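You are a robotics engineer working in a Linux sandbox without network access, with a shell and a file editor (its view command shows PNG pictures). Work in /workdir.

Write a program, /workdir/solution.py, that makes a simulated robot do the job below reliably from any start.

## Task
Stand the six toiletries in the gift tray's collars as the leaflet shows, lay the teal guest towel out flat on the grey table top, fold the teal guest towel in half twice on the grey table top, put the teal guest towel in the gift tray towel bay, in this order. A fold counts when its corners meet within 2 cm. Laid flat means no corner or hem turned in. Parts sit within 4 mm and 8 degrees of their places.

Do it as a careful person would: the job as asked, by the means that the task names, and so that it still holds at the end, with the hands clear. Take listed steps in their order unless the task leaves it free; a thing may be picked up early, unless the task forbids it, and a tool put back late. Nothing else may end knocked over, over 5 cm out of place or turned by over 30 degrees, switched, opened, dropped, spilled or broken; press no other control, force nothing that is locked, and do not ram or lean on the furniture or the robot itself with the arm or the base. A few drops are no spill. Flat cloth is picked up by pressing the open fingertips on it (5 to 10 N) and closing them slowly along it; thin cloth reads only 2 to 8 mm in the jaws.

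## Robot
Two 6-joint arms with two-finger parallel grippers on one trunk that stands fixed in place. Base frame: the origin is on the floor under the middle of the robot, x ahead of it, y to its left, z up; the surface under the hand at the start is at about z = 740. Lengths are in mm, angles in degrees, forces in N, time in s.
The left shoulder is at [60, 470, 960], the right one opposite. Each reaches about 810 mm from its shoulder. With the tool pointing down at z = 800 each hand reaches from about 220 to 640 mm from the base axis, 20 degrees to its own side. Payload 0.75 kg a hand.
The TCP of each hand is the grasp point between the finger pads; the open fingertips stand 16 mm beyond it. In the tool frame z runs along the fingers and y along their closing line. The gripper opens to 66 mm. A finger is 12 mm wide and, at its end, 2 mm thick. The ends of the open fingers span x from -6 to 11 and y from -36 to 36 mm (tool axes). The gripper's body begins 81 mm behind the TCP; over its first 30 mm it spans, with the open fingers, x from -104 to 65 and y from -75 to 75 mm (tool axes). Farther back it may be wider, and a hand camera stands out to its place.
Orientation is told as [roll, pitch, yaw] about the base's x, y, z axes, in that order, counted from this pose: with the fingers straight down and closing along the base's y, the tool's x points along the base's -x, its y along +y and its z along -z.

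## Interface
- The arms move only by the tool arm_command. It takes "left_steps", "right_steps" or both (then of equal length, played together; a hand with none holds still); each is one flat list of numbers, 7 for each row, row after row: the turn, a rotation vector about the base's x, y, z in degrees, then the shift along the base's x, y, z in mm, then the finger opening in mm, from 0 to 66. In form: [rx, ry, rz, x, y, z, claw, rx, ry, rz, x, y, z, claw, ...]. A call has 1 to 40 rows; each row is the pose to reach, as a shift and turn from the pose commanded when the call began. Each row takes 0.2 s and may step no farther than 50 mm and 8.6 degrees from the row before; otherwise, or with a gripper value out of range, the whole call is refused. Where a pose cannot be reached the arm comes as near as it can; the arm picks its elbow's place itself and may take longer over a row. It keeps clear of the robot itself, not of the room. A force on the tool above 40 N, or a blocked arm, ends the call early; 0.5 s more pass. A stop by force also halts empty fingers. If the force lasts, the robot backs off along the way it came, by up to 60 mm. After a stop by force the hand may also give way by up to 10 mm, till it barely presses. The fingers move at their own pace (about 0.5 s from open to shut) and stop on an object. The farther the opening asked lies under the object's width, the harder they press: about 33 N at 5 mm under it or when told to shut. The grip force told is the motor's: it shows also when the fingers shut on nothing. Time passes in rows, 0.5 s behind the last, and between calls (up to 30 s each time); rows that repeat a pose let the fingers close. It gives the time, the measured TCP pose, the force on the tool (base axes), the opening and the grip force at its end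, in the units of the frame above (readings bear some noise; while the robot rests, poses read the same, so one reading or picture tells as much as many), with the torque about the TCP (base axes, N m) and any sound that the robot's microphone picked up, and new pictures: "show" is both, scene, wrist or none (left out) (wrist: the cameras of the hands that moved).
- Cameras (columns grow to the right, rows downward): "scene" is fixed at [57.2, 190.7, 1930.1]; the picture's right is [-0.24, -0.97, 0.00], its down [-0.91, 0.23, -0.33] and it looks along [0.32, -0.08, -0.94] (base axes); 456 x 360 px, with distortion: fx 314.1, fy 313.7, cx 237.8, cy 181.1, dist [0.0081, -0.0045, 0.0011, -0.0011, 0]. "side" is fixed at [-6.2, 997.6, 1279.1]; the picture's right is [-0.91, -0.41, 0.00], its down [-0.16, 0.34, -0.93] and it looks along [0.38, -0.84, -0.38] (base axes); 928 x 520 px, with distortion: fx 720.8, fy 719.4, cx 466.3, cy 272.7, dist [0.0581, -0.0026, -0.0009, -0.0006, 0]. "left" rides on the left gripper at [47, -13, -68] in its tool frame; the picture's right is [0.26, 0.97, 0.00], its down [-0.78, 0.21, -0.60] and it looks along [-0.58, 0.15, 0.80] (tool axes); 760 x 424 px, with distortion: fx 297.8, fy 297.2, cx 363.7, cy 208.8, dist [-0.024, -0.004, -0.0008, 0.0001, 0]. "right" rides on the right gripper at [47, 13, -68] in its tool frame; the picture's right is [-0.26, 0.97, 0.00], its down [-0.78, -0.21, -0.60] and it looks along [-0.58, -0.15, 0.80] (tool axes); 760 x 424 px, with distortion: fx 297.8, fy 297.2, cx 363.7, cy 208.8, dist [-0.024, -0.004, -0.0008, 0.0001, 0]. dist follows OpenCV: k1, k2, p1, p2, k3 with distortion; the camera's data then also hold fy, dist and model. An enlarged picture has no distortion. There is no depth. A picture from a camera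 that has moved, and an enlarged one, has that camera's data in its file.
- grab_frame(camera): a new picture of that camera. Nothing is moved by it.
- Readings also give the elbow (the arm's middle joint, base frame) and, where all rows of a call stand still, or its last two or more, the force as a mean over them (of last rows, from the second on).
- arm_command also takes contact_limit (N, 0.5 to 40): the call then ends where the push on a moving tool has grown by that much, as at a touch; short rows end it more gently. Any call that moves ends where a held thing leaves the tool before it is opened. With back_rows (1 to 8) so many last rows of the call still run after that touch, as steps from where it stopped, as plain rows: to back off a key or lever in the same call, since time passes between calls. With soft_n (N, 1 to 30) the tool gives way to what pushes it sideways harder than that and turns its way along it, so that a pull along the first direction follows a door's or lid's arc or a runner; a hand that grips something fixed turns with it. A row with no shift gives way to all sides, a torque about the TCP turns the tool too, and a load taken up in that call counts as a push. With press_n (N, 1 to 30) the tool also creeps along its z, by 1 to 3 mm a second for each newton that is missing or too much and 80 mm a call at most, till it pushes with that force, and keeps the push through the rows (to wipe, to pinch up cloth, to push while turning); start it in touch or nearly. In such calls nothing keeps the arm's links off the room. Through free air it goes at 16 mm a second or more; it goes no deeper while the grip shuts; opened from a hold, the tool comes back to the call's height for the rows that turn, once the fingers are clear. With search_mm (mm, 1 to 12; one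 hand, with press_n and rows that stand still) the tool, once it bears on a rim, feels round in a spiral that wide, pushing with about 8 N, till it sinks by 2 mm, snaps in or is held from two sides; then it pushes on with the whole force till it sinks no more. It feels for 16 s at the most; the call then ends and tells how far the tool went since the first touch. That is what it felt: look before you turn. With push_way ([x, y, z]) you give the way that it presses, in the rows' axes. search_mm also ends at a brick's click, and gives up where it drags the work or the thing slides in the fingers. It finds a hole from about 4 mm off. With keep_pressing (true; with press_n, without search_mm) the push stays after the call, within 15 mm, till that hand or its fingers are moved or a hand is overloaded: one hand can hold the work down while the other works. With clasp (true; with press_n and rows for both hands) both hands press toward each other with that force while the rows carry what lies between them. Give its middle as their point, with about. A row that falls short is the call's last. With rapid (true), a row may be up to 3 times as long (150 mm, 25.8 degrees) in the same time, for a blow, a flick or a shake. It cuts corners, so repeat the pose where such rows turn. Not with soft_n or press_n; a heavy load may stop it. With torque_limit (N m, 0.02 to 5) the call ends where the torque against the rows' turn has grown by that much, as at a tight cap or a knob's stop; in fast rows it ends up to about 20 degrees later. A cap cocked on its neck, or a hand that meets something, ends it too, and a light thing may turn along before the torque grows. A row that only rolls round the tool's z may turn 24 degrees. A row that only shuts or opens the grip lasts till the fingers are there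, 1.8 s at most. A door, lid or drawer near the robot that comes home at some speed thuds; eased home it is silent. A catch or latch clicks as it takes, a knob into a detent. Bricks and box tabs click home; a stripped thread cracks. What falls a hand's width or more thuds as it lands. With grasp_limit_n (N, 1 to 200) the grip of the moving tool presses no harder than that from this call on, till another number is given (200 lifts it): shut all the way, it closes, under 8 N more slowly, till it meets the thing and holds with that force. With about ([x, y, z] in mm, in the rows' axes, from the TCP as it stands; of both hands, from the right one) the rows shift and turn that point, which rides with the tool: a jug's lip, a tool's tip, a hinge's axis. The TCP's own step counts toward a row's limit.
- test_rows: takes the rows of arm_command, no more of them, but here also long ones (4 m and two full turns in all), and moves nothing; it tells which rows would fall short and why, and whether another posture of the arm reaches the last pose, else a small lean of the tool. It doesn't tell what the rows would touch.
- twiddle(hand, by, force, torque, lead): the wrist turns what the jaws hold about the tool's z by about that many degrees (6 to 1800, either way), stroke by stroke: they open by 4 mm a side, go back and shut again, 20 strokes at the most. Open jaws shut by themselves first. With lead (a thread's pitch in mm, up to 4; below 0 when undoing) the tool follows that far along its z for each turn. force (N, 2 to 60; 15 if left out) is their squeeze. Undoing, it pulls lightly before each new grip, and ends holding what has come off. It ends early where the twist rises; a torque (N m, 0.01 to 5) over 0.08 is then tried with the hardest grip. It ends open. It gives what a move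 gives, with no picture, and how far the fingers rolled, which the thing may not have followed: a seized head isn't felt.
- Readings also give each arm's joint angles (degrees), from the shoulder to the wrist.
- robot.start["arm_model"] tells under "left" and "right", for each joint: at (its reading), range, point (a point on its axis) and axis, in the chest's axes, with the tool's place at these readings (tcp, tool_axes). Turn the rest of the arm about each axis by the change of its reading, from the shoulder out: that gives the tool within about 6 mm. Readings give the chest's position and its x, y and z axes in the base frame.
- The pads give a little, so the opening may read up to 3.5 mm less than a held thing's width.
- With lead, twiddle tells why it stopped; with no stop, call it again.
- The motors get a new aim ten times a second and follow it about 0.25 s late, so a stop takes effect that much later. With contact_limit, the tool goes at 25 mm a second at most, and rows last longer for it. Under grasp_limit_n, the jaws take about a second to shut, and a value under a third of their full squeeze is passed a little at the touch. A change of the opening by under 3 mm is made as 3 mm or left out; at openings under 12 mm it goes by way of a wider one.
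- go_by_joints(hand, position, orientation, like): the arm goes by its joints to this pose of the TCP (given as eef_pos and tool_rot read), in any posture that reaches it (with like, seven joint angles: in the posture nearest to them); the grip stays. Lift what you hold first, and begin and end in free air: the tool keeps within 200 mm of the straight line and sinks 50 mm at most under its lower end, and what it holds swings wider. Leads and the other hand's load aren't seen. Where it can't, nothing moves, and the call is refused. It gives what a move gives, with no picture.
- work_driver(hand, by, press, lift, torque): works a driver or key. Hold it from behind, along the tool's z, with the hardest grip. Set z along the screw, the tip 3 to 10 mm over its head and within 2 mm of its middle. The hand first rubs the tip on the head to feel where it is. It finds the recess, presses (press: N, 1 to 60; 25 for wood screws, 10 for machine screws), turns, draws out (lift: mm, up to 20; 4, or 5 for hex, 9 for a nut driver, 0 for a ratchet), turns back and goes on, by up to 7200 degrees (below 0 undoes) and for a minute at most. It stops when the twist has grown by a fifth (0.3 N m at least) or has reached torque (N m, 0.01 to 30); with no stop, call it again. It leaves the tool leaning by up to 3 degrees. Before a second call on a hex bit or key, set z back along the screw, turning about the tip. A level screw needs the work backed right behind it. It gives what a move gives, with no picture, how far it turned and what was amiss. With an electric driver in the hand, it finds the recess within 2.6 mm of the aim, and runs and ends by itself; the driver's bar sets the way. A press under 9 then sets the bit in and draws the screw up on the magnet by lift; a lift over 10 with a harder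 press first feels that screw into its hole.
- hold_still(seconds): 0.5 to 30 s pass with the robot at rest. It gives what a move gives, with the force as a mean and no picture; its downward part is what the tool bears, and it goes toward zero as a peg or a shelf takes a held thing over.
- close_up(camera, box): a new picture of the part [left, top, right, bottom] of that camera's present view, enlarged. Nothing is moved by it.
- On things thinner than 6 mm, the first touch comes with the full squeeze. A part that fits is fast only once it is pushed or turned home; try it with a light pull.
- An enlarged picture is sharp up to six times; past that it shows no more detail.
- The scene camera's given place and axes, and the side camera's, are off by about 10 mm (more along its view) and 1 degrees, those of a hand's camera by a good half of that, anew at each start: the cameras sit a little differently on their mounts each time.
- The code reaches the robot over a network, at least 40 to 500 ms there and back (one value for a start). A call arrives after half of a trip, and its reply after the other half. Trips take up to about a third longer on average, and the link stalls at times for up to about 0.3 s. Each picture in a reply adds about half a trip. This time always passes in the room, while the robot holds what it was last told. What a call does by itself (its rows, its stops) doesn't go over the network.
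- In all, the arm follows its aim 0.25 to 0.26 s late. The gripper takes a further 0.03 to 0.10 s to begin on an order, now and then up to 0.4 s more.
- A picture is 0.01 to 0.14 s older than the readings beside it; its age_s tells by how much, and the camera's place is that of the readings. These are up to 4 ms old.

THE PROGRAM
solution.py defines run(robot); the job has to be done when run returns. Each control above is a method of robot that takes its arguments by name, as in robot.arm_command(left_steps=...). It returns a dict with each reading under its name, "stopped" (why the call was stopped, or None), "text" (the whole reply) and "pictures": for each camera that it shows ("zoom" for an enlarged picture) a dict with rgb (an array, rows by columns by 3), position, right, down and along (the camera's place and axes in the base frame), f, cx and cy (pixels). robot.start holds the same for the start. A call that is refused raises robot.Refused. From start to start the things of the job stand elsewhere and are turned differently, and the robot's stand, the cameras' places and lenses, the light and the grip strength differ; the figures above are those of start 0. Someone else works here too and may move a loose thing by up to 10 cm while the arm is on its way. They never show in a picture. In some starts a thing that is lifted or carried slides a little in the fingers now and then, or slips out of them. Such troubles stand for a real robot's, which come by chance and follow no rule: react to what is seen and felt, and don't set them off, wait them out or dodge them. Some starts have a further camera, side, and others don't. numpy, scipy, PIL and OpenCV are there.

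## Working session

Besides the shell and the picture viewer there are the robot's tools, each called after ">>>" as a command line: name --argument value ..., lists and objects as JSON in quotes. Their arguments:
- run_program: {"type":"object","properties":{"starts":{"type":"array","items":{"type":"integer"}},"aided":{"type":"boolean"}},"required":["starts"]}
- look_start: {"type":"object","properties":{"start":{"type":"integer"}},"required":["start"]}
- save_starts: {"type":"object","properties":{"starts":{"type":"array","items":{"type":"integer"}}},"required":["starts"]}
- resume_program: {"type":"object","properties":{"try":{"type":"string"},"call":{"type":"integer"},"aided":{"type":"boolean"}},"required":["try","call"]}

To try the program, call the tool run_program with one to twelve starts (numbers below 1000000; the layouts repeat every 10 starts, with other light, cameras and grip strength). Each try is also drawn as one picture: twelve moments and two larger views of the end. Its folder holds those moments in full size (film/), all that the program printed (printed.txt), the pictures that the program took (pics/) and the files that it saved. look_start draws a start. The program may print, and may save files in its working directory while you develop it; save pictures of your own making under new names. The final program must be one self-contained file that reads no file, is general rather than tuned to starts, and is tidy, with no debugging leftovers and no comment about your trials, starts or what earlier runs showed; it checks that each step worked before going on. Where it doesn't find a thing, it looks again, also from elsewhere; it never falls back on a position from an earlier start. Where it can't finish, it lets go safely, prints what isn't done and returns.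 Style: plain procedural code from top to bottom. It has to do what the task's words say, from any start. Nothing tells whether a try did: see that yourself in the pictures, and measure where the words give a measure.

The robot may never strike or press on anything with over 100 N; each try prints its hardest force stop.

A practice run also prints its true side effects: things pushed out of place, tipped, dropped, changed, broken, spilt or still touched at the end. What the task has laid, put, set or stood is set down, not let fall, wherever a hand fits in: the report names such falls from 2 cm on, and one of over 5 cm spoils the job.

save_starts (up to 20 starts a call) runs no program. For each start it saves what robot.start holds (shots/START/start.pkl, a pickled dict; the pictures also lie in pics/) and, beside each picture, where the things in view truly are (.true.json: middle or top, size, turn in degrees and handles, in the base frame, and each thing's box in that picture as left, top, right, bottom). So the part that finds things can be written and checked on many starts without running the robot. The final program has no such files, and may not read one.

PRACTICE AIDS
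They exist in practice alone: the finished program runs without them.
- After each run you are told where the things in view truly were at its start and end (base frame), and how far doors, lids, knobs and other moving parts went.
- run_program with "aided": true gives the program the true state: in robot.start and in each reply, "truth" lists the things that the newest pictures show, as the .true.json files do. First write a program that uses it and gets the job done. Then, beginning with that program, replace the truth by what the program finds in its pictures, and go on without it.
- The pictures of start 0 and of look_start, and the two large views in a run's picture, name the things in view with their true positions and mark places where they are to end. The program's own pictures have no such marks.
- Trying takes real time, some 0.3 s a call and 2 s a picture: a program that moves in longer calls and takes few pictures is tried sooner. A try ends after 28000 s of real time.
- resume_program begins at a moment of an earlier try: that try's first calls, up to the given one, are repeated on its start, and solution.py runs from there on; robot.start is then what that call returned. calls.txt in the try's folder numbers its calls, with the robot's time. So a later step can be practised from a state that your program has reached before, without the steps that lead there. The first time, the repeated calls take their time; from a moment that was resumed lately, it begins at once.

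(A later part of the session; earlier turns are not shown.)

```bash
cd /workdir; cat src/k_fold.py src/b_vision.py
```

```text
# ---------------------------------------------------------------- folding

ARC = ((0.09, 0.2), (0.3, 0.3), (0.55, 0.3), (0.78, 0.19), (0.92, 0.07), (1, 0))  # shares of the way: along and up


def landing_axes(hand, point, back):
    """The attitude in which the hand best lays a hem down at the point: its fingers leaning back toward the crease."""
    yaw, points = yaw_of(hand), obstacles(heap=False)
    for dip, tilt, _ in block((12, 6, 0, -9, -18), (0, 15, -15, 30, -30), (0,)):
        pose = point, turn(np.cross(back, Z) * dip) @ attitude(yaw, tilt)
        if slack(hand, pose) > 6 and trunk_gap(pose) > 25 and clearance(pose, hand_boxes(None, 42), points) > 12:
            return pose[1]
    return leaning(hand, point, yaw, points)[1]


def fold_over(spots, poses, marks, gape, plies, allowance):
    """Pinch the spots on one hem and lay them on the marks on the opposite one; tells whether the cloth was caught."""
    bites = pinch(poses, spots, gape, plies)
    if not bites:
        return False
    starts, ends = {hand: hand_pose(hand) for hand in spots}, {}

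    def aim(hand, mark):
        (pressed, bite), back = bites[hand], marks[hand]["inward"]
        point = at(pressed + marks[hand]["point"] - spots[hand]["point"], TABLE + 12 + 2 * PLY * plies)
        point = point + back * (bite - (point - mark) @ back) + allowance
        ends[hand] = point, landing_axes(hand, point, back)

    def arc(stages):
        steps = {hand: step_between(starts[hand], ends[hand]) for hand in spots}
        return [{hand: nudged(starts[hand], step * share + np.r_[0, 0, 0, Z * rise * length(step[3:])])
                 for hand, step in steps.items()} for share, rise in stages]

    marks = {hand: dict(mark, point=mark["point"] + (15 if plies == 1 else 5) * mark["inward"]) for hand, mark in marks.items()}
    for hand in spots:
        aim(hand, marks[hand]["point"])
    together(*arc(ARC[:-2]), pace=20)
    for hand in spots:
        seen = sight_vertex(hand, marks[hand], TABLE + PLY * (plies - 0.5))
        if seen is not None:
            aim(hand, seen)
    together(*arc(ARC[-2:]), pace=12)
    release({hand: -mark["inward"] for hand, mark in marks.items()}, 55 * (plies - 1))
    return True


def fold_once(loop):
    """Fold the far hem onto the near one. The upper ply goes a little to the right, since the second fold
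    takes more from the ply that is then outermost."""
    hems = sorted(hems_of(loop), key=lambda hem: hem["ends"][:, 0].mean())
    hold = best_pair(hem_pairs(loop, hems[-1], 1), 8, ACROSS)
    _, left, right = hem_pairs(loop, hems[0], 1)[0]
    return hold and fold_over(*hold, dict(left=left, right=right), 40, 1, -3 * X - 8 * Y)


def middle_spot(loop, hem):
    return spot_on(loop, (hem["first"] + hem["last"]) // 2, np.cross(Z, hem["along"]), 50)


def fold_again(loop):
    """Fold the left end onto the right one. A deep bite stiffens the hem, so that its corners turn over with it."""
    hems = sorted(hems_of(loop), key=lambda hem: hem["ends"][:, 1].mean())
    spot, mark = middle_spot(loop, hems[-1]), middle_spot(loop, hems[0])
    options = pinches("left", spot, 22, ACROSS, 12)
    return options and fold_over(dict(left=spot), dict(left=options[0][1]), dict(left=mark), 60, 2, -8 * Y - 3 * X)


def put_in_bay(loop):
    """Take the folded towel by its four corners and draw it down into the bay; tells whether it was caught."""
    end = min(hems_of(loop), key=lambda hem: hem["ends"][:, 1].mean())
    spot = spot_on(loop, end["first"] + 10, turn(Z * -20) @ np.cross(Z, end["along"]))
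    options = pinches("right", spot, 18, ACROSS, 25) or pinches("right", spot, 18, ACROSS, 18)
    if not options or not pinch(dict(right=options[0][1]), dict(right=spot), 54, 4):
        return False

    def over_bay(*offsets):
        return dict(right=list(placed(S["tray"], np.array(offsets) + [BAY - 48, -62, TRAY_FLOOR])))

    here = hand_pose("right")[0]
    S["arm"]["right"]["yaw"] = yaw_of("right") + wrap(bearing(S["tray"][1][:, 0]) - bearing(end["along"]))
    sweep(dict(right=[here + [45, 60, 130], here + [45, 60, 250]]), pace=18)
    sweep(over_bay((20, 20, 260)), pace=25)
    if not follow_tray(look("right"), 8):
        regain_tray()
    sweep(over_bay((64, 165, 250), (64, 165, 200)), pace=25, rest=4)
    sweep(over_bay((36, 95, 155), (8, 25, 55), (0, 0, 18)), pace=18)
    release(dict(right=S["tray"][1] @ -unit(Y + 0.35 * X)), 20)
    S["towel"] = placed(S["tray"], BAY * X)
    return True


# ---------------------------------------------------------------- pictures

FINGERTIPS = 3.8 * X  # the point between the visible ends of the fingers


def camera_pose(picture):
    u, _, v = np.linalg.svd(np.array([picture["right"], picture["down"], picture["along"]], float).T)
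    return np.array(picture["position"], float), u @ v


def set_up_cameras(robot):
    S["camera"] = {}
    for name in ("scene",) + HANDS:
        picture = robot.start["pictures"][name]
        pose = camera_pose(picture)
        if name in HANDS:
            pose = chain(inverse(forward(name, joints_now(name))), pose)
        S["camera"][name] = dict(given=pose, error=np.zeros(6), lens=lens_of(picture), balance=np.ones(3),
                                 fingers=chain(inverse(pose), (FINGERTIPS, np.eye(3))))


def lens_of(picture):
    return dict(focus=np.array([picture["f"], picture.get("fy", picture["f"])]),
                middle=np.array([picture["cx"], picture["cy"]]),
                dist=np.array(picture.get("dist", np.zeros(5)), float),
                size=np.array(picture["rgb"].shape[1::-1]))


def lens_pose(name, q):
    """Where a camera really is; q is what the joints of a hand's camera read."""
    camera = S["camera"][name]
    if name not in HANDS:
        return nudged(camera["given"], camera["error"])
    axes = turn(camera["error"][:3]) @ camera["given"][1]
    return chain(forward(name, q + S["arm"][name]["offsets"]), (FINGERTIPS - axes @ camera["fingers"][0], axes))


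def view_of(name, picture):
    camera = S["camera"][name]
    q = joints(name, chain(camera_pose(picture), inverse(camera["given"]))) if name in HANDS else None
    rgb = cv2.GaussianBlur(picture["rgb"].astype(np.float32), (0, 0), 0.7)
    return dict(lens_of(picture), name=name, q=q, pose=lens_pose(name, q), raw=rgb,
                rgb=rgb * camera["balance"].astype(np.float32), opening=opening(name) if name in HANDS else None)


def look(name, points=None):
    """A new picture; with points, one that is enlarged as far as it can be to show them all."""
    if points is not None:
        lens = S["camera"][name]["lens"]
        pixels = project(dict(lens, pose=lens_pose(name, joints_now(name) if name in HANDS else None)), points)
        low, high = pixels.min(0), pixels.max(0)
        half = lens["size"] / 2 * max(((high - low) / lens["size"]).max(), 1 / 6)
        if (half < 0.45 * lens["size"]).all():
            middle = np.clip((low + high) / 2, half, lens["size"] - half)
            box = [int(round(v)) for v in (*(middle - half), *(middle + half))]
            return view_of(name, S["robot"].close_up(camera=name, box=box)["pictures"]["zoom"])
    return view_of(name, S["robot"].grab_frame(camera=name)["pictures"][name])


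def learn_balance(view):
    """Take the grey of the table for the camera's white."""
    pixels = view["raw"][::3, ::3].reshape(-1, 3)
    bright = pixels.max(1)
    grey = pixels[(bright > 70) & (bright < 245) & (np.ptp(pixels, axis=1) < 0.22 * bright)]
    if len(grey) > 500:
        S["camera"][view["name"]]["balance"] = np.median(grey.mean(1, keepdims=True) / grey, axis=0)
    view["rgb"] = view["raw"] * S["camera"][view["name"]]["balance"].astype(np.float32)


def project(view, points):
    local = (np.asarray(points, float) - view["pose"][0]) @ view["pose"][1]
    flat = local[..., :2] / np.maximum(local[..., 2:], 1.0)
    x, y = flat[..., 0], flat[..., 1]
    k1, k2, p1, p2, k3 = view["dist"]
    r2 = np.minimum(x * x + y * y, 3.0)
    gain = 1 + r2 * (k1 + r2 * (k2 + r2 * k3))
    bent = np.stack([x * gain + 2 * p1 * x * y + p2 * (r2 + 2 * x * x),
                     y * gain + 2 * p2 * x * y + p1 * (r2 + 2 * y * y)], axis=-1)
    return view["middle"] + view["focus"] * bent


def on_level(view, pixels, z):
    """The points at height z that these pixels show."""
    (fx, fy), (cx, cy) = view["focus"], view["middle"]
    flat = cv2.undistortPoints(np.array(pixels, float).reshape(-1, 1, 2).copy(),
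                               np.array([[fx, 0, cx], [0, fy, cy], [0, 0, 1]]), view["dist"])[:, 0]
    rays = np.c_[flat, np.ones(len(flat))] @ view["pose"][1].T
    points = view["pose"][0] + rays * (z - view["pose"][0][2]) / np.minimum(rays[:, 2:], -0.05)
    return points.reshape(np.shape(pixels)[:-1] + (3,))


def scale_at(view, points):
    """Pixels to the mm at these points."""
    return view["focus"][0] / np.maximum(20.0, (points - view["pose"][0]) @ view["pose"][1][:, 2])


def sample(image, pixels):
    """The image's values at rows of pixels; NaN outside it."""
    return cv2.remap(image, pixels.astype(np.float32), None, cv2.INTER_LINEAR,
                     borderMode=cv2.BORDER_CONSTANT, borderValue=(np.nan,) * 3)


def tint(rgb, hue, narrow=1.5):
    """How strongly each pixel shows the hue: 0 for grey and for other hues, 0.5 for a full colour."""
    r, g, b = rgb[..., 0], rgb[..., 1], rgb[..., 2]
    total = r + g + b + 40
    u, v = (r - (g + b) / 2) / total, 0.866 * (g - b) / total
    cos, sin = np.cos(np.radians(hue)), np.sin(np.radians(hue))
    return np.maximum(u * cos + v * sin - narrow * np.abs(v * cos - u * sin), 0).astype(np.float32)


def brightness(rgb):
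    return np.log(rgb.mean(-1) + 15).astype(np.float32)


def hull_mask(view, points):
    mask = np.zeros(view["size"][::-1], np.uint8)
    pixels = np.clip(project(view, points), -5000, 5000)
    cv2.fillConvexPoly(mask, cv2.convexHull(np.round(pixels * 8).astype(np.int32)), 1, shift=3)
    return mask.astype(bool)


def from_above(view, image, low, high, z, cell):
    """The image laid out over the level z from corner low to corner high; rows go along x, columns along y."""
    xs, ys = np.meshgrid(np.arange(low[0], high[0], cell), np.arange(low[1], high[1], cell), indexing="ij")
    return sample(image, project(view, np.dstack([xs, ys, np.full(xs.shape, z)])))


def grown(mask, pixels):
    size = 2 * int(round(pixels)) + 1
    return cv2.dilate(mask.astype(np.uint8), cv2.getStructuringElement(cv2.MORPH_ELLIPSE, (size, size))) > 0


# ---------------------------------------------------------------- fitting a known shape to its edges

def find_edges(view, pose, edges, reach):
    """Look across each edge, up to reach mm either way, for the steepest drop of its image.
    edges is a list of (image, least drop, points, directions along, directions outward)."""
    found = []
    zoom = max(1.0, 0.5 * view["focus"][0] / S["camera"][view["name"]]["lens"]["focus"][0])
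    for image, least, points, along, outward in edges:
        if len(points) == 0:
            continue
        world = placed(pose, points)
        pixels = project(view, world)
        tangent = unit(project(view, placed(pose, points + along)) - pixels)
        normal = tangent[:, ::-1] * [1, -1]
        normal *= np.sign(np.sum((project(view, placed(pose, points + outward)) - pixels) * normal, 1))[:, None]
        scale = scale_at(view, world)
        half = max(2.0 * zoom, reach * np.median(scale))
        offsets = np.arange(-half - 2 * zoom, half + 2.01 * zoom, 0.5 * zoom)
        profile = sample(image, pixels[:, None] + normal[:, None] * offsets[:, None])
        drop = np.nan_to_num(profile[:, :-4] - profile[:, 4:])
        offsets = offsets[2:-2]
        best = (drop * (1 - 0.4 * (offsets / half)**2)).argmax(1)
        rows, inner = np.arange(len(best)), np.clip(best, 2, len(offsets) - 3)
        weights = np.maximum(drop[rows[:, None], inner[:, None] + np.arange(-2, 3)], 0)**2 + 1e-9
        offset = offsets[inner] + 0.5 * zoom * (weights @ np.arange(-2, 3)) / weights.sum(1)
        good = (drop[rows, best] > least) & (best == inner)
        seen = ~np.isnan(profile[:, len(offsets) // 2 + 2])
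        found.append((points[good], (pixels + normal * offset[:, None])[good], (normal / scale[:, None])[good],
                      seen[seen]))
    return [np.concatenate(part) for part in zip(*found)]


def fit_edges(view, guess, outline, reaches, spread, within=0.8):
    """Fit a shape's pose to the picture. outline(pose) gives its edges, spread how far the guess
    may be off (three turns, three shifts). Returns the pose, the share of the visible outline that
    agrees with it, and how firmly the picture fixes each of the six."""
    step, share, firmness = np.zeros(6), 0.0, np.zeros((6, 6))
    for reach in reaches:
        pose = nudged(guess, step)
        points, targets, normals, seen = find_edges(view, pose, outline(pose), reach)
        if len(points) < 10:
            return pose, 0.0, np.zeros((6, 6))
        noise = max(0.4, reach / 3)

        def misfit(s):
            return np.sum((project(view, placed(nudged(guess, s), points)) - targets) * normals, 1) / noise

        for _ in range(6):
            errors = misfit(step)
            slopes = np.stack([(misfit(step + 0.01 * e) - errors) / 0.01 for e in np.eye(6)], 1)
            weights = 1 / (1 + errors**2)**2
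            firmness = slopes.T @ (slopes * weights[:, None])
            prior = np.diag(1 / np.square(spread))
            step = step - np.linalg.solve(firmness + prior, slopes.T @ (weights * errors) + prior @ step)
        share = np.sum(np.abs(misfit(step)) * noise < within) / max(len(seen), 30)
    return nudged(guess, step), share, firmness


def line_edges(a, b, outward, spacing=6.0):
    a, b = np.array(a, float), np.array(b, float)
    count = max(2, int(length(b - a) / spacing))
    points = a + (b - a) * ((np.arange(count) + 0.5) / count)[:, None]
    return points, np.tile(unit(b - a), (count, 1)), np.tile(outward, (count, 1)).astype(float)


def joined(edge_lists):
    return [np.concatenate(part) for part in zip(*edge_lists)]


def ring(radius, z, count=48):
    angles = np.arange(count) * 2 * np.pi / count
    return np.c_[radius * np.cos(angles), radius * np.sin(angles), np.full(count, z)]


def block(xs, ys, zs):
    return np.array([[x, y, z] for x in xs for y in ys for z in zs], float)


def silhouette(view, pose, corners, spacing=2.0):
    """Edges around a convex shape, as the camera sees it."""
    order = cv2.convexHull(project(view, placed(pose, corners)).astype(np.float32), returnPoints=False)[:, 0]
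    loop = corners[np.r_[order, order[0]]]
    way = np.r_[0, np.cumsum(np.linalg.norm(np.diff(loop, axis=0), axis=1))]
    marks = np.arange(spacing / 2, way[-1], spacing)
    index = np.searchsorted(way, marks) - 1
    along = unit(loop[index + 1] - loop[index])
    points = loop[index] + along * (marks - way[index])[:, None]
    return points, along, unit(points - corners.mean(0))


# ---------------------------------------------------------------- the fingers

FINGER_END = np.array([[11.3, 7, -25], [5.1, 0.5, 0], [5.1, 0, 0], [-5.1, 0, 0], [-9.6, 0, -25]])


def finger_edges(width):
    lines = []
    for side in (-1, 1):
        corners = (FINGER_END + Y * width / 2) * [1, side, 1]
        inside = np.array([0, side * (width / 2 + 3), -14])
        for a, b in ((0, 1), (2, 3), (3, 4)):
            lines.append(line_edges(corners[a], corners[b], unit((corners[a] + corners[b]) / 2 - inside), 1.0))
    return joined(lines)


def find_fingers(hand, views):
    """Where the open fingertips are, seen from the hand's camera, and how well the pictures bear it out."""
    light = np.max([brightness(v["rgb"]) - np.percentile(brightness(v["rgb"]), 75) for v in views], axis=0)
    view = dict(views[0], pose=(np.zeros(3), np.eye(3)))
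    guess = inverse(S["camera"][hand]["given"])
    points, _, outward = edges = finger_edges(opening(hand))
    steps = np.arange(-18, 19, 1.5)
    shifts = block(steps, steps, steps[::2])[:, None]
    soft = cv2.GaussianBlur(np.clip(light, -1.2, -0.3), (0, 0), 2)
    contrast = sum(sign * sample(soft, project(view, placed(guess, shifts + (points + sign * 2.5 * outward)[::4])))
                   for sign in (-1, 1))
    guess = placed(guess, shifts[np.nan_to_num(contrast).sum(1).argmax(), 0]), guess[1]
    dark = -np.minimum(light, -0.2).astype(np.float32)
    pose, share, _ = fit_edges(view, guess, lambda _: [(dark, 0.15, *edges)], (4, 2, 1, 1), [0.2] * 3 + [10] * 3)
    return pose, share


def behind_fingers(view):
    """The pixels of a view that the camera's own fingers hide."""
    mask = np.zeros(view["size"][::-1], bool)
    if view["name"] in HANDS:
        end = np.r_[FINGER_END[1:4], FINGER_END[[1, 3]] + 2.8 * (FINGER_END[[0, 4]] - FINGER_END[[1, 3]])]
        end = np.r_[np.r_[end, end[3:] * [1, 0, 1]] + Y * view["opening"] / 2, end[3:] + 27 * Y]
        for side in (-1, 1):
            corners = (end * [1, side, 1])[:, None] + block((-1, 1), (-0.7, 1.5) if side > 0 else (-1.5, 0.7), (1,))
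            mask |= hull_mask(view, placed(chain(view["pose"], S["camera"][view["name"]]["fingers"]),
                                           corners.reshape(-1, 3)))
    return mask
```

```bash
cd /workdir; cat exp/dev_tail.py exp/e7.py exp/w9.py exp/a.py; cat exp/w11.py; cat sv.py sv2.py st.py tl.sh; cat src/f_survey.py
```

```text
# ======== development only
import pickle, time, traceback, sys
np.set_printoptions(suppress=True, linewidth=200, precision=1)
TRUE = {}
NAMES={'bath foam':'small bath foam bottle','soap':'rose soap carton','shower gel':'small shower gel bottle','bath oil':'bath oil vial','lip balm':'lip balm stick','body butter':'body butter jar','towel':'teal guest towel','tray':'gift tray','leaflet':'gift set leaflet'}
def log(*a):
    with open('log.txt','a') as f: f.write(' '.join(str(x) for x in a)+'\n')
def true(name): return TRUE.get(NAMES.get(name,name))
class Proxy:
    def __init__(s,robot):
        s.r=robot; s.start=robot.start; s.Refused=robot.Refused; s.n=0; s.t0=time.time(); s.note(robot.start)
    def note(s,r):
        for t in r.get('truth') or []: TRUE[t['name']]=t
    def __getattr__(s,k):
        def call(**a):
            r=getattr(s.r,k)(**a); s.n+=1; s.note(r)
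            f=sys._getframe(1); chain_=[]
            while f and len(chain_)<5 and f.f_code.co_name!='run': chain_.append(f.f_code.co_name); f=f.f_back
            who='<'.join(c for c in chain_ if c not in('command','go','<dictcomp>','<listcomp>'))
            if k=='arm_command':
                S['reply']=r
                log(f"#{s.n} t={r['time']:.0f} real={time.time()-s.t0:.0f} {who}",*[f"{h[0]} n={len(a[h+'_steps'])//7} {hand_pose(h)[0]} F={force(h)} o={opening(h)} g={r[h+'_grip_force']}" for h in HANDS if h+'_steps' in a],{x:y for x,y in a.items() if 'steps' not in x} or '',r['stopped'] or '',[l[:200] for l in r['text'].splitlines() if 'short' in l] or '',[l for l in r['text'].splitlines() if 'sound' in l.lower() or 'heard' in l.lower()] or '')
            else: log(f"#{s.n} {k} {a.get('camera','')} {who}")
            return r
        return call
KEEP=[]
def keep(tag,view,**more):
    KEEP.append(dict({k:v for k,v in view.items() if k not in('rgb','raw')},tag=tag,u8=np.clip(view['raw'],0,255).astype(np.uint8),truth=dict(TRUE),n=S['robot'].n,**more))
def dump():
    pickle.dump((KEEP,{k:v for k,v in S.items() if k not in('robot','reply')}),open('keep.pkl','wb'))
def save_state(name):
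    pickle.dump(dict({k:v for k,v in S.items() if k not in('robot','reply')},reply={k:v for k,v in S['reply'].items() if k!='pictures'}),open(name,'wb'))
def tpose(name):
    t=true(name); return np.r_[t['centre'],t['yaw'],t['tilt']] if t else None
def spy():
    G=globals(); fi,ft=fit_item,fit_tray
    def fit_item_(view,name,guess,doubt,spread,hidden=False):
        p,share=fi(view,name,guess,doubt,spread,hidden); who=sys._getframe(1).f_code.co_name
        if who not in('recognise','<listcomp>'):
            t=tpose(name)
            log(f'   fit {name} {who} share={share:.2f} step={step_between(guess,p)} mid={middle_of(name,p)} tilt={np.degrees(np.arccos(min(1,p[1][2,2]))):.1f} true={t}')
            keep(who,view,item=name,guess=guess,fit=p,share=share,held=dict(S['held']),tray=S['tray'],items=dict(S['item']),args=(doubt,spread))
        return p,share
    def fit_tray_(view,guess,doubt,hidden=False):
        r=ft(view,guess,doubt,hidden); who=sys._getframe(1).f_code.co_name
        if who=='follow_tray': log(f'   tray share={r[1]:.2f} step={step_between(guess,r[0])} at={r[0][0]} {turn_of(r[0][1])} true={tpose("tray")}')
        return r
    tf=track_face
    def track_face_(view,name,guess,face,hand_at):
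        p,m=tf(view,name,guess,face,hand_at); t=tpose(name); tt=true('tray')
        rel=placed(inverse(S['tray']),middle_of(name,p))-placed(inverse((at(tt['centre'],TABLE),turn(Z*(tt['yaw']+90)))),t[:3])
        log(f'   track {name} match={m:.2f} step={step_between(guess,p)} err_rel_tray={rel} true={t}')
        keep('track',view,item=name,guess=guess,fit=p,share=m,held=dict(S['held']),tray=S['tray'],items=dict(S['item']),face=face)
        return p,m
    G['fit_item'],G['fit_tray'],G['track_face']=fit_item_,fit_tray_,track_face_
def begin(robot):
    set_up_arms(robot); set_up_cameras(robot)
    S.update(leaflet=None,item={},heap=np.empty((0,3)),packed=[],collar={n:n for n in ITEMS}); S['ruled out']=[]; S['failed poses']=[]; S['misses']=[]
    learn_balance(view_of('scene',robot.start['pictures']['scene']))
    learn_the_rig()
    log('tray',S['tray'][0],tpose('tray'))
    for h in HANDS: log(h,S['arm'][h]['offsets'],S['camera'][h]['error'])
    take_stock()
    log('leaflet',S['leaflet'] and (placed(S['leaflet'],96.5*X),bearing(S['leaflet'][1][:,0])-90),tpose('leaflet'))
    for n,p in S['item'].items(): log(n,middle_of(n,p),round(bearing(p[1][:,0])),standing(p),tpose(n))
import glob
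def resume(robot):
    r=robot.start
    for f in sorted(glob.glob('/workdir/runs/*/state*.pkl'),reverse=True):
        try: s=pickle.load(open(f,'rb'))
        except Exception: continue
        p=s.get('reply',{})
        if abs(p.get('time',-9)-r['time'])<1.2 and all(length(np.array(p[h+'_eef_pos'])-r.get(h+'_eef_pos',p[h+'_eef_pos']))<3 for h in HANDS):
            S.update(s); S.update(robot=robot,reply=r if 'left_eef_pos' in r else p); robot.n=s.get('calls',0) or int(open(f.rsplit('/',1)[0]+'/calls.txt').read().splitlines()[-1].split()[0]); log('resumed',f); return
    raise RuntimeError('no state')
def mark(tag=''):
    S['calls']=S['robot'].n; save_state(f'state_{S["calls"]}.pkl'); log('MARK',tag,S['calls'])
def tc(fresh=True):
    if fresh: S['robot'].grab_frame(camera='scene')
    t=true('towel'); return np.array(t['own_corners'],float)
def snap(tag,cam='scene'):
    v=look(cam,block((170,640),(-260,330),(TABLE,)) if cam=='scene' else None); keep(tag,v); t=true('towel')
    log('SNAP',tag,np.array(t['own_corners']).round().astype(int).tolist(),'open',t.get('lies_open'),'top',t.get('top_z')); return v
def side(tag,box=((180,560),(-80,330),(TABLE,TABLE+140))):
    if 'side' not in S['camera']:
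        p=S['robot'].grab_frame(camera='side')['pictures']['side']
        S['camera']['side']=dict(given=camera_pose(p),error=np.zeros(6),lens=lens_of(p),balance=np.ones(3))
    v=look('side',block(*box)); keep(tag,v); t=true('towel')
    log('SNAP',tag,np.array(t['own_corners']).round().astype(int).tolist(),'open',t.get('lies_open'),'top',t.get('top_z')); return v
def shown(tag,views,loop):
    if not views: log("SHOW none"); return
    t=true('towel'); C=np.array(t['own_corners'],float); V=vertices(loop)
    KEEP.append(dict(tag=tag,map=[np.nan_to_num(from_above(v,np.where(behind_fingers(v)[...,None],np.float32(0),v['rgb']),(130,-330),(700,370),TABLE+3,1.5)).clip(0,255).astype(np.uint8) for v in views],loop=loop,V=V,C=C,n=S['robot'].n,towel=S['towel'],views=[dict({k:x for k,x in v.items() if k not in('rgb','raw')},u8=np.clip(v['raw'],0,255).astype(np.uint8)) for v in views]))
    log('SHOW',tag,C.round().astype(int).tolist(),'open',t.get('lies_open'),'top',t.get('top_z'),'hems',[(round(h['length']),round(h['bulge'])) for h in hems_of(loop)])
def show(tag):
    views,loop=survey_towel(); KEEP[-1]['tag']=tag; return views,loop,vertices(loop)
def spy_cloth():
    G=globals(); sv,st=sight_vertex,stretch; lk=look; last={}
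    def look_(*a): last['v']=lk(*a); return last['v']
    def sight_vertex_(hand,vertex,*a):
        p=sv(hand,vertex,*a); C=tc(False); log('   sight',hand,vertex['point'],'->',p,'true',C[np.linalg.norm(C-vertex['point'],axis=1).argmin()])
        if CLOSE: keep('sight',last['v'],sets=[((vertex['point'] if p is None else p)+vertex['rim']+3*Z,(0,255,255))])
        return p
    def stretch_():
        st(); log('   taut',round(gap_between_hands()),tc().round().astype(int).tolist())
    su,nh=survey_towel,next_hold
    def survey_(*a):
        r=su(*a); shown('',*r); mark(); return r
    def next_hold_(loop,*a):
        r=nh(loop,*a); log('   hold',r and [[(p[0][:2].round(),round(bearing(-p[1][:,0])),round(np.degrees(np.arccos(-p[1][2,2])))) for p in r[1].values()],r[2]])
        if r: KEEP[-1]['hold']=[p[0] for p in r[1].values()]
        return r
    G['look'],G['sight_vertex'],G['stretch'],G['survey_towel'],G['next_hold']=look_,sight_vertex_,stretch_,survey_,next_hold_
CLOSE=False
def spreads():
    C=tc(False)[:,:2]; d=np.linalg.norm(C[:,None]-C,axis=2); return d
def shots_at(tag,hand,c,**more):
    s=SIDE[hand]
    for name,ax in (('top',attitude(-20*s,-26)),('end',attitude(-90*s,15)),('diag',attitude(-50*s,5))):
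        p=pose_to_see(hand,c+np.array([10,-10*s,0]),ax,170)
        if slack(hand,p)<2 or trunk_gap(p)<0 or clearance(p,hand_boxes(None,66),obstacles())<10: log('skip',name); continue
        travel(hand,p,pace=40); keep(tag+name,look(hand,c+block((-30,65),(-65*s,30*s),(0,))),corner=c,shot=True,**more)
    go(hand,raised(hand_pose(hand),900),pace=40)
def corner_shots(tag,loop,hands):
    hems=sorted(hems_of(loop),key=lambda h:h['ends'][:,0].mean())
    if len(hems)!=4: return
    for hand in hands:
        shots_at(tag,hand,hems[0]['ends'][0 if hand=='left' else 1]+10*Z,hems=hems)
        if hand=='left': park(hand)
def spy_folds():
    G=globals(); pn,rl=pinch,release
    def pinch_(*a):
        r=pn(*a); log('   bites',r and [round(b[1]) for b in r.values()],[opening(h) for h in a[0]]); return r
    def release_(w,*a):
        if any(length(v)>0 for v in w.values()): log('   landed',[(hand_pose(h)[0].round().tolist(),opening(h)) for h in w],tc().round().astype(int).tolist())
        rl(w,*a)
    G['pinch'],G['release']=pinch_,release_
def towel_trial(cycles):
    for cycle in range(cycles+2):
        log('===== flatten'); loop=lay_flat()
        log('===== fold 1')
        if not fold_once(loop): continue
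        loop=survey_towel()[1]; log('RES1',np.sort(spreads(),axis=1)[:,1].round().tolist()); corner_shots('f1',loop,HANDS)
        if len(hems_of(loop))!=4: continue
        log('===== fold 2')
        if not fold_again(loop): continue
        loop=survey_towel()[1]; log('RES2',spreads().max().round()); corner_shots('f2',loop,['right'])
        if len(hems_of(loop))==4 and cycle>=cycles-1:
            log('===== bay'); r=put_in_bay(loop); log('BAY',r,tc().round().astype(int).tolist(),'RES3',spreads().max().round(),true('towel')['centre'],true('tray')['centre'])
            if r:
                mark('bay'); shots_at('bay','right',tc(False).mean(0),tray=S['tray'])
                travel('right',pose_to_see('right',placed(S['tray'],-35*X),attitude(0,-20),330),pace=40); keep('bayall',look('right',tray_points()),tray=S['tray']); park('right'); return
def run(robot):
    robot=Proxy(robot)
    try:
        begin(robot); S['towel']=at(S['heap'].mean(0),TABLE); S['dice']=np.random.default_rng(0)
        for n in ITEMS:
            log('=====',n); pack(n)
        S['heap']=np.empty((0,3)); spy_cloth(); spy_folds()
        towel_trial(2)
    except Exception: log(traceback.format_exc()); print('failed')
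    log('END',robot.n); dump(); save_state('state.pkl')
def run(robot):
    robot=Proxy(robot)
    try:
        resume(robot); S.setdefault('dice',np.random.default_rng(0))
        if 'towel' not in S: S['towel']=at(S['heap'].mean(0),TABLE)
        S['heap']=np.empty((0,3)); spy_cloth(); spy_folds(); body(robot)
    except Exception: log(traceback.format_exc()); print('failed')
    log('END',robot.n); dump()
def body(robot): towel_trial(2)
SETS=[dict(way=((40,175,250),(40,175,200),(25,100,155),(5,25,55),(0,0,18))),dict(way=((80,175,250),(80,175,200),(45,100,155),(10,25,55),(0,0,18)),inset=18,gape=54,comb=20),]
def next_args():
    n=int(open('/workdir/counter').read()); open('/workdir/counter','w').write(str(n+1)); return dict(SETS[n%len(SETS)])
def body(robot):
    A=next_args(); log('===== bay',A); G=globals(); sw=sweep
    loop=survey_towel()[1]; KEEP.clear(); n=[0]
    def sweep_(p,**o):
        sw(p,**o); n[0]+=1
        if n[0] in (3,4): keep('l',look('left',block((230,430),(-600,-320),(740,1000 if n[0]==3 else 800)))); log('   at',hand_pose('right')[0].round(),tc().round().astype(int).tolist())
    G['sweep']=sweep_
    pk=park
    def park_(h):
        if h=='left': travel('left',pose_to_see('left',S['tray'][0]+120*Z-35*X,attitude(-90,35),850),pace=42)
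        else: pk(h)
    G['park']=park_
    r=put_in_bay(loop,**A); log('BAY',r,tc().round().astype(int).tolist())
    travel('right',pose_to_see('right',S['tray'][0]-35*X,attitude(0,-20),300),pace=40); keep('bay',look('right',tray_points()))
import sys; exec(open('dev.py').read())
ims=[]; both=len(sys.argv)>4
for run in sys.argv[3].split(','):
    K,s=pickle.load(open(f'runs/{run}/keep.pkl','rb')); S.update(s)
    for k in K:
        if 'map' in k:
          for m in k['map'][:1+both]:
            im=np.ascontiguousarray(m[::-1,::-1,::-1]); px=lambda p:(int(im.shape[1]-1-(p[1]+330)/1.5),int(im.shape[0]-1-(p[0]-130)/1.5))
            for p in k['loop'][::2]: cv2.circle(im,px(p),0,(0,255,255),-1)
            for v in k['V']: cv2.line(im,px(v['point']),px(v['point']-15*v['inward']),(255,0,0),2); cv2.putText(im,str(int(v['angle'])),px(v['point']-30*v['inward']),0,.4,(255,0,0),1)
            for i,c in enumerate(k['C']): cv2.putText(im,str(i),(px(c)[0]-5,px(c)[1]+5),0,.55,(0,0,255),2)
            for p,c in zip(k.get('hold',[]),'LR'): cv2.putText(im,c,(px(p)[0]-6,px(p)[1]+6),0,.6,(255,255,255),2)
            cv2.putText(im,f"{run[-1]}:{k['tag']} {k['n']}",(5,18),0,.6,(0,255,255),2); ims.append(im)
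        elif 'u8' in k and 'item' not in k:
            k['rgb']=k['u8']; im=draw(k,k.get('sets',[])); t=k['truth'].get('teal guest towel')
            if t:
              for i,u in enumerate(project(k,np.array(t['own_corners'],float))):
                if np.abs(u).max()<3000: cv2.putText(im,str(i),(int(u[0])-5,int(u[1])+5),0,.8,(0,0,255),2)
            cv2.putText(im,f"{k['tag']} {k['n']}",(5,28),0,.9,(0,255,255),2); ims.append(im)
mont(ims,'v/a.png',int(sys.argv[1]),int(sys.argv[2]))
import sys; exec(open('dev.py').read())
# sv2.py COLS WIDTH run:from:to,...   maps only, repeats skipped
ims=[]
for spec in sys.argv[3].split(','):
    run,a,b=(spec.split(':')+['0','99'])[:3] if ':' in spec else (spec,0,99)
    K,s=pickle.load(open(f'runs/{run}/keep.pkl','rb')); S.update(s); M=[k for k in K if 'map' in k]
    for j,k in list(enumerate(M))[int(a):int(b)]:
        if j+1<len(M) and np.abs(M[j+1]['C']-k['C']).max()<4 and 'hold' not in k: continue
        m=np.where(k['map'][0].any(2,keepdims=True),k['map'][0],k['map'][-1])
        im=np.ascontiguousarray(m[::-1,::-1,::-1]); px=lambda p:(int(im.shape[1]-1-(p[1]+330)/1.5),int(im.shape[0]-1-(p[0]-130)/1.5))
        im=np.clip(im*1.35,0,255).astype(np.uint8)
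        for p in k['loop'][::2]: cv2.circle(im,px(p),0,(0,255,255),-1)
        for i,c in enumerate(k['C']): cv2.circle(im,px(c),3,(0,0,255),-1); cv2.putText(im,str(i),(px(c)[0]+4,px(c)[1]+5),0,.7,(0,0,255),2)
        for p,c in zip(k.get('hold',[]),k.get('who','LR')): cv2.putText(im,c,(px(p)[0]-8,px(p)[1]+8),0,.8,(255,255,255),2)
        cv2.putText(im,f"{run[-1]}:{j} #{k['n']}",(5,24),0,.8,(0,255,255),2); ims.append(im)
mont(ims,'v/a.png',int(sys.argv[1]),int(sys.argv[2]))
import re,sys,collections
for run in sys.argv[1:]:
    L=open(f'runs/{run}/log.txt').read().split('===== flatten',1)[1].splitlines(); out=[]; cur=''; j=-1
    for l in L:
        if l.startswith('SHOW'):
            j+=1; out.append(cur); m=re.search(r'open ([0-9.]+)',l); cur=f'{j}:{m and m.group(1)}'
        elif l.startswith('   hold'): cur+=' '+('1h' if 'None' in l else 'r'+l.rsplit(',',1)[1].strip(' ].0')[:2])
        elif l.startswith('   bites'): cur+=' miss' if 'None' in l else ''
        elif l.startswith('   taut'): cur+=' t'+l.split()[1]
        elif l.startswith('====='): cur+=' ['+l[6:].replace('flatten','L').replace('fold ','F')+']'
        elif l.startswith('#'):
            who=[w for w in l.split()[3].split('<') if w not in('move','together','apart')][0][:7] if 'real=' in l else ''
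            if 'out of reach' in l:
                m=re.search(r"(left|right) hand out of reach.*?row \d+: (joint \d|the arm would meet|[a-z ]{8})",l); t=f' {who}:{m.group(1)[0]}{m.group(2).replace("joint ","j").replace("the arm would meet","body")}' if m else ' oor'
                if t not in cur: cur+=t
            if 'held thing' in l and who!='press':
                t=' '+who+':slip'+re.search(r'\((left|right) hand',l).group(1)[0]
                if t not in cur: cur+=t
            elif 'stopped' in l and 'held thing' not in l: cur+=' '+who+':STOP'
    out.append(cur); print('---',run); print(' | '.join(o for o in out if o))
#!/bin/bash
grep -v "grab_f\|close_up\|settle<" /workdir/runs/$1/log.txt | grep "${2:-.}" | sed -E "s/ real=[0-9]+//; s/ t=[0-9]+//; s/ +/ /g; s/move<//; s/<body//; s/\. / /g; s/ g=[0-9.]+//g; s/\{'press_n.*\}//" | cut -c1-${3:-170}


# ---------------------------------------------------------------- taking stock

def find_tray():
    """Find the tray roughly, with the scene camera or else with the right hand's."""
    for name in ("scene", "right"):
        view = look(name)
        guess = search_tray(view)
        if guess is not None:
            S["tray"] = guess
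            return
    for y in (-400, -100):
        go("right", (np.array([300.0, y, 1100]), attitude(facing("right", np.array([300.0, y, 0])))))
        guess = search_tray(look("right"))
        if guess is not None:
            S["tray"] = guess
            return
    raise GiveUp("the gift tray is nowhere to be seen")


def viewpoints(hand, count):
    """Poses of the hand that see the tray and differ in their joints as much as they can."""
    middle, poses = S["tray"][0], []
    for yaw, tilt, roll in block(np.arange(-120, 81, 20), np.arange(-25, 46, 14), (-30, -15, 0, 15, 30)):
        for distance in (300, 380) if hand == "right" else (460, 530, 600, 680, 760):
            pose = pose_to_see(hand, middle, attitude(yaw, tilt, roll), distance)
            corners = np.r_[placed(pose, PALM_CORNERS), [pose[0]]]
            low, high = corners.min(0), corners.max(0)
            behind_tray = high[0] > middle[0] + TRAY_HALF and low[2] < 1060
            free = (low > ([90, -640, 890] if hand == "right" else [90, -150, 920])).all() and not behind_tray
            if free and slack(hand, pose) > 8 and abs(read_joints(hand, pose)[5]) < 115:
                poses.append(pose)
    if len(poses) < count:
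        raise GiveUp("the %s hand cannot look at the tray" % hand)
    q = np.array([read_joints(hand, pose) for pose in poses]) * [1, 1, 1, 1, 1, 0.6]
    chosen = [int(np.linalg.norm(q - q.mean(0), axis=1).argmin())]
    while len(chosen) < count:
        chosen.append(int(np.linalg.norm(q[:, None] - q[chosen], axis=2).min(1).argmax()))
    return [poses[i] for i in chosen[:1] + sorted(chosen[1:], key=lambda i: q[i, 5])]


def agree_on_tray(views):
    """Calibrate from these views of the tray; tells whether enough of each hand's agree."""
    for doubt in (60, 5):
        guesses = [as_taken(view, S["tray"]) if doubt < 10 else S["tray"] for view in views]
        fits = [fit_tray(view, guess, doubt) for view, guess in zip(views, guesses)]
        sightings = [(view, pose, firmness) for view, (pose, share, firmness) in zip(views, fits) if share > 0.35]
        if not sightings:
            return False
        misfits = calibrate(sightings)
    agreeing = [view["name"] for (view, _, _), misfit in zip(sightings, misfits) if misfit < 6]
    return all(agreeing.count(hand) >= 6 for hand in HANDS)


def learn_the_rig():
    """Look at the tray from many poses and work out where the hands and the cameras really are."""
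    for _ in range(3):
        find_tray()
        views = []
        for hand in ("right", "left"):
            whole = []
            for number, pose in enumerate(viewpoints(hand, 8)):
                travel(hand, pose, pace=42)
                if number in (0, 4):
                    whole.append(look(hand))
                    learn_balance(whole[-1])
                if hand == "right" and number == 0:
                    sides = [chain(S["tray"], (np.zeros(3), turn(Z * yaw))) for yaw in (0, 90, 180, 270)]
                    S["tray"] = max(sides, key=lambda side: fit_tray(whole[0], side, 60)[1])
                if hand == "left" and number == 0:
                    views.append(look("scene", tray_points(90)))
                views.append(look(hand, tray_points(60)))
            S["camera"][hand]["fingers"] = find_fingers(hand, whole)[0]
            park(hand)
        if agree_on_tray(views):
            return
    raise GiveUp("the cameras do not agree on where the tray is")


def overview(hand, number=0):
    """A picture of the table from high over it; the numbers give different standpoints."""
    x, y, yaw, tilt = ((-110, 330, -25, -5), (-110, 150, -30, 0), (-60, 480, -5, -12), (-130, 220, 20, -5),
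                       (-40, 250, -60, -10))[number % 5]
    goal = np.array([S["tray"][0][0] + x, SIDE[hand] * y, 1070]), attitude(SIDE[hand] * yaw, tilt)
    travel(hand, goal, pace=42)
    return look(hand)


def note_heap(views):
    """Keep the crumpled towel as points to stay clear of."""
    cloth = towel_map(views, TABLE + 15, 10.0)
    cells = np.argwhere(cloth)
    heights = np.minimum(8 + 12 * cv2.distanceTransform(cloth.astype(np.uint8), cv2.DIST_L2, 3)[cloth], 65)
    if len(cells) > 50:
        S["heap"] = np.c_[MAP_LOW + 10.0 * cells, TABLE + heights]


def note_items(views, names):
    """Keep the rough places of those of the items that the views show somewhere new."""
    for name in names:
        seen = [(view, *found) for view in views for found in glimpses(view, name)[:2]]
        known, best = S["item"].get(name), 0.15
        if known is not None and any(length((place - middle_of(name, known))[:2]) < 35 for _, place, _ in seen):
            continue
        for view, place, pixels in seen:
            pose, share = recognise(view, name, place, pixels)
            witnesses = sum(length(place - other) < 35 for _, other, _ in seen) - 1
            ruled_out = sum(other == name and length((place - spot)[:2]) < 25 for other, spot in S["ruled out"])
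            merit = (share + 0.3 * witnesses + 0.1 * standing(pose) + 0.05 * np.log(len(pixels) / 8)) / (1 + ruled_out)
            if merit > best:
                S["item"][name], best = pose, merit


def take_stock():
    """Find the leaflet, the towel and the toiletries."""
    views = [look("scene", block((150, 900), (-400, 600), (TABLE,))), overview("right", 1)]
    park("right")
    for number in range(1, 6):
        views.append(overview("left", number))
        if number > 1:
            S["leaflet"] = S["leaflet"] or search_leaflet(views)
            note_items(views[1:], [name for name in ITEMS if name not in S["item"]])
            if S["leaflet"] and len(S["item"]) == len(ITEMS):
                break
    note_items(views, [name for name in ITEMS if name not in S["item"]])
    note_heap(views)
```

```bash
cd /workdir; python3 st.py 048_start{0..9} | cut -c1-900; python3 sv2.py 6 1900 048_start0:0:6,048_start2:0:6,048_start3:0:6,048_start4:0:6,048_start5:0:6
```

```text
--- 048_start0
0:0.25 r37 pinch:rj6 settle:rj6 press:rj6 miss | 1:0.25 r37 pinch:rj6 settle:rj6 miss | 2:0.25 r37 pinch:rj6 settle:rj6 miss | 3:0.25 r37 pinch:rj6 settle:rj6 miss | 4:0.25 r37 pinch:rj6 settle:rj6 miss | 5:0.25 r37 pinch:rj6 settle:rj6 miss | 6:0.25 | 7:0.44 r37 stretch:slipr t349 | 8:0.4 1h | 9:0.28 r37 miss | 10:0.28 r37 pinch:rbody stretch:slipl t446 | 11:0.3 r29 t214 | 12:0.84 r29 t276 | 13:0.87 | 14:0.44 r37 t444 | 15:0.51 r35 t203 | 16:0.95 r29 pinch:rbody miss | 17:0.95 r29 pinch:lbody settle:lbody miss | 18:0.97 r35 pinch:lbody settle:lbody release:lbody miss stand_o:lbody | 19:0.96 r29 miss | 20:0.96 | 21:0.46 r37 t443 | 22:0.42 r37 pinch:rbody miss | 23:0.42 r37 pinch:rbody miss
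--- 048_start1
0:0.22 1h | 1:0.49 r37 stretch:slipr t349 | 2:0.4 1h | 3:0.4 r37 spread_:slipl t438 | 4:0.37 r37 t239 | 5:0.53 r35 pinch:rbody t231 | 6:0.52 sweep:slipl | 7:0.29 r37 t295 | 8:0.43 r37 t279 | 9:0.57 r35 t234 | 10:1.0 r29 t276 | 11:0.93 r35 spread_:slipr t447 | 12:0.45 1h | 13:0.38 miss | 14:0.38 r29 t379 | 15:0.52 r35 pinch:rbody sweep:slipl t450 | 16:0.35 1h | 17:0.37 r37 t321 | 18:0.41 r29 t337 | 19:0.45 r29 stretch:slipr t440 | 20:0.3 | 21:0.28 r37 t324
--- 048_start2
0:0.26 r37 pinch:lj6 settle:lj6 miss | 1:0.26 r37 pinch:lj6 settle:lj6 miss | 2:0.26 r37 pinch:lj6 settle:lj6 miss | 3:0.26 r37 pinch:lj6 settle:lj6 miss | 4:0.26 r37 pinch:lj6 settle:lj6 miss | 5:0.26 r37 pinch:lj6 settle:lj6 miss | 6:0.26 | 7:0.36 r37 spread_:slipr t437 | 8:0.37 1h | 9:0.36 r37 miss | 10:0.36 r37 t416 | 11:0.6 r29 t305 | 12:1.0 [F1] | 13:0.52 [L] | 14:0.52 r29 t310 | 15:0.49 r29 t297 | 16:0.5 r29 t307 | 17:0.51 r29 t309 | 18:0.49 r29 t294 | 19:0.53 r29 t292 | 20:0.58 | 21:0.55 r37 spread_:slipl t432 | 22:0.43 r37 pinch:lbody sweep:rthe arm  t360 | 23:0.55 r37 miss stand_o:rj5 | 24:0.56 r37 miss | 25:0.57 r35 t247 | 26:0.99 r29 pinch:rbody t284 | 27:0.98 sweep:slipl | 28:0.96 r29 pinch:lbody t305 | 29:1.0 [F1] | 30:0.51 [F2] | 31:0.26 [L] | 32:0.26 r37 pinch:lbody t213 | 33:0.26 1h | 34:0.38 r37 miss | 35:0.38 r37 t336 | 36:0.42 r37 t444 | 37:0.38 r37 t312 | 38:0.56 | 3
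--- 048_start3
0:0.23 r37 t435 | 1:0.37 r37 pinch:lbody settle:lbody miss | 2:0.38 r37 pinch:lbody settle:lbody miss | 3:0.39 r37 pinch:lbody settle:lbody miss | 4:0.39 1h sweep:slipl | 5:0.4 r37 pinch:lbody settle:lbody miss | 6:0.4 pinch:lbody press:lbody | 7:0.5 r37 miss | 8:0.48 r37 t305 | 9:0.73 r37 miss | 10:0.75 r37 t430 | 11:0.44 r37 pinch:rbody settle:rbody miss | 12:0.44 r37 pinch:rbody settle:rbody miss | 13:0.44 | 14:0.4 r29 t394 | 15:0.38 r37 t313 | 16:0.54 r29 t322 | 17:0.97 r29 t302 | 18:1.0 [F1] | 19:0.51 [F2] | 20:0.27 travel:rbody [L] | 21:0.27 r37 pinch:lbody t222 | 22:0.26 1h | 23:0.27 1h | 24:0.26 1h | 25:0.49 r37 t370 | 26:0.66 r29 t294 | 27:1.0 [F1] | 28:0.52 [F2] | 29:0.27 [L] | 30:0.27 r37 pinch:lbody t215 | 31:0.26 1h | 32:0.25 1h | 33:0.28 1h | 34:0.48 r37 t435 | 35:0.45 r37 t284 | 36:0.93 | 37:0.57 r37 pinch:rbody settle:rbody miss | 38:0.57 r37 pinch:rbody settle:rbody miss
--- 048_start4
0:0.23 r37 pinch:lj6 settle:lj6 miss | 1:0.23 r37 pinch:lj6 settle:lj6 miss | 2:0.23 r37 pinch:lj6 settle:lj6 miss | 3:0.23 r37 pinch:lj6 settle:lj6 miss | 4:0.23 r37 pinch:lj6 settle:lj6 miss | 5:0.23 r37 pinch:lj6 settle:lj6 miss | 6:0.23 | 7:0.28 r37 stretch:slipr t435 | 8:0.36 1h press:lbody | 9:0.64 r37 t263 | 10:0.83 r35 miss | 11:0.83 r35 miss | 12:0.83 r35 pinch:lbody settle:lbody sweep:STOP t189 sweep:STOP sweep:STOP stand_o:STOP | 13:0.36 | 14:0.35 r37 t382 | 15:0.37 r35 pinch:rbody t224 | 16:0.86 r35 spread_:slipr t438 | 17:0.43 1h pinch:lbody | 18:0.47 r37 t323 | 19:0.74 r37 t380 | 20:0.65 | 21:0.48 r37 pinch:rbody t419 | 22:0.42 r37 pinch:lbody settle:lbody miss | 23:0.42 r37 pinch:lbody settle:lbody miss
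--- 048_start5
0:0.24 r37 pinch:lj6 settle:lj6 press:lj6 miss | 1:0.24 r37 pinch:lj6 settle:lj6 press:lj6 miss | 2:0.24 r37 pinch:lj6 settle:lj6 press:lj6 miss | 3:0.24 r37 pinch:lj6 settle:lj6 press:lj6 miss | 4:0.24 r37 pinch:lj6 settle:lj6 press:lj6 miss | 5:0.24 r37 pinch:lj6 settle:lj6 press:lj6 miss | 6:0.24 | 7:0.28 r37 t364 | 8:0.69 r37 t445 | 9:0.53 r37 t313 | 10:0.43 r37 pinch:lbody t312 | 11:0.41 r37 pinch:lbody t315 | 12:0.41 r37 pinch:lbody t317 | 13:0.41 pinch:lbody press:lbody | 14:0.43 r37 t333 | 15:0.56 r29 t298 | 16:1.0 [F1] | 17:0.53 [L] | 18:0.53 r29 t301 | 19:0.53 r29 t307 | 20:0.59 r29 t304 | 21:0.63 r29 t281 | 22:0.63 r29 t292 | 23:0.86 r29 t304 | 24:0.99 [F1] | 25:0.51 [F2] | 26:0.26 [bay]
--- 048_start6
0:0.22 r37 t416 stand_o:rj5 | 1:0.46 r37 t442 | 2:0.55 r37 t265 stand_o:rthe arm  | 3:0.89 r35 miss stand_o:rj5 | 4:0.9 r35 t233 stand_o:rj5 | 5:0.75 r35 t232 stand_o:rj5 | 6:0.77 sweep:slipl | 7:0.56 r35 t245 stand_o:rj5 | 8:0.88 r29 spread_:slipr sweep:lbody t174 release:rbody stand_o:STOP | 9:0.8 r37 pinch:lbody miss | 10:0.8 r35 t246 stand_o:rthe arm  | 11:0.99 r29 miss stand_o:rthe arm  | 12:0.97 r37 t265 stand_o:rj5 | 13:0.79 | 14:0.53 r37 t344 | 15:0.49 r35 t229 stand_o:rthe arm  | 16:0.93 r37 t275 | 17:0.76 r35 t233 stand_o:rthe arm  | 18:0.97 r29 t204 stand_o:rthe arm  | 19:0.88 r35 miss stand_o:rj5 | 20:0.9 sweep:slipl | 21:0.93 r29 t293 stand_o:rj5 | 22:1.0 [F1] [L] | 23:1.0 [F1] [L] | 24:1.0 [F1] [L] | 25:1.0 [F1] | 26:0.51 [F2] | 27:0.26
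--- 048_start7
0:0.23 r37 pinch:lj6 settle:lj6 press:lj6 miss | 1:0.23 r37 pinch:lj6 settle:lj6 press:lj6 miss | 2:0.23 r37 pinch:lj6 settle:lj6 press:lj6 miss | 3:0.23 r37 pinch:lj6 settle:lj6 press:lj6 miss | 4:0.23 r37 pinch:lj6 settle:lj6 press:lj6 miss | 5:0.23 r37 pinch:lj6 settle:lj6 press:lj6 miss | 6:0.23 | 7:0.28 r37 t281 | 8:0.6 r37 pinch:lj6 settle:lj6 miss | 9:0.6 r37 pinch:lj6 miss | 10:0.6 r37 t449 | 11:0.35 r37 t309 | 12:0.47 1h | 13:0.37 | 14:0.46 r37 t340 | 15:0.37 1h | 16:0.5 r37 t304 | 17:0.7 r37 miss stand_o:rthe arm  | 18:0.73 r37 t403 | 19:0.55 r37 miss | 20:0.57 | 21:0.4 r37 t443 | 22:0.54 r35 t216 sweep:slipl | 23:0.69 r37 miss
--- 048_start8
0:0.23 r37 pinch:rj6 miss | 1:0.23 r37 pinch:rj6 miss | 2:0.23 r37 pinch:rj6 miss | 3:0.23 r37 pinch:rj6 settle:rj6 miss | 4:0.23 r37 pinch:rj6 miss | 5:0.23 r37 pinch:rj6 settle:rj6 miss | 6:0.23 | 7:0.33 r37 t331 | 8:0.53 r29 t285 | 9:0.99 [F1] fold_ov:lbody release:lbody | 10:0.5 [L] | 11:0.5 r29 t297 | 12:0.54 r29 t309 | 13:0.6 r29 pinch:lbody t308 | 14:0.61 r29 t439 | 15:0.55 r37 spread_:slipl t447 | 16:0.4 r37 pinch:lbody settle:lbody miss | 17:0.4 pinch:lbody settle:lbody press:lbody miss | 18:0.4 r37 pinch:lbody settle:lbody miss | 19:0.41 r37 pinch:lbody settle:lbody miss | 20:0.4 r37 pinch:lbody settle:lbody miss | 21:0.4 r37 pinch:lbody settle:lbody miss | 22:0.41 r37 pinch:lbody settle:lbody miss | 23:0.4 r37 pinch:lbody settle:lbody miss | 24:0.4 pinch:lbody press:lbody miss | 25:0.4 r37 pinch:lbody settle:lbody miss | 26:0.4 r37 pinch:lbody settle:lbody miss | 27:0.4 r37 pi
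--- 048_start9
0:0.23 1h | 1:0.28 r37 t448 | 2:0.41 r37 spread_:slipl t439 | 3:0.34 r37 sweep:rthe arm  t303 | 4:0.41 r37 t304 | 5:0.72 r35 sweep:STOP t186 sweep:STOP sweep:STOP stand_o:STOP | 6:0.45 miss | 7:0.45 r37 pinch:lbody sweep:rthe arm  t437 | 8:0.42 r37 spread_:slipl t441 | 9:0.36 r37 sweep:STOP t192 sweep:STOP sweep:STOP stand_o:STOP | 10:0.3 r37 pinch:rbody miss | 11:0.3 r37 pinch:rbody settle:rbody miss | 12:0.31 r37 pinch:rbody settle:rbody miss | 13:0.32 pinch:lbody settle:lbody press:lbody miss | 14:0.32 r37 pinch:rbody settle:rbody miss | 15:0.33 r35 pinch:rbody settle:rbody release:rbody miss | 16:0.35 r37 pinch:rbody settle:rbody miss | 17:0.36 r37 pinch:rbody settle:rbody miss | 18:0.38 r37 pinch:rbody settle:rbody miss | 19:0.38 r37 t224 | 20:0.53 sweep:slipl | 21:0.53 r35 t253 | 22:0.89 r35 t246 | 23:1.0 r29 pinch:lbody miss
```

View /workdir/v/a.png

```text
read_image /workdir/v/a.png failed: ret.returncode=1, ret.stderr=b'convert: the picture is 11400x7730 pixels; each side may be at most 4096\n'
```

```bash
cd /workdir; python3 sv2.py 6 320 048_start0:6:12,048_start2:6:13,048_start3:13:19,048_start5:6:17,048_start8:6:11
```

```text
(no output)
```

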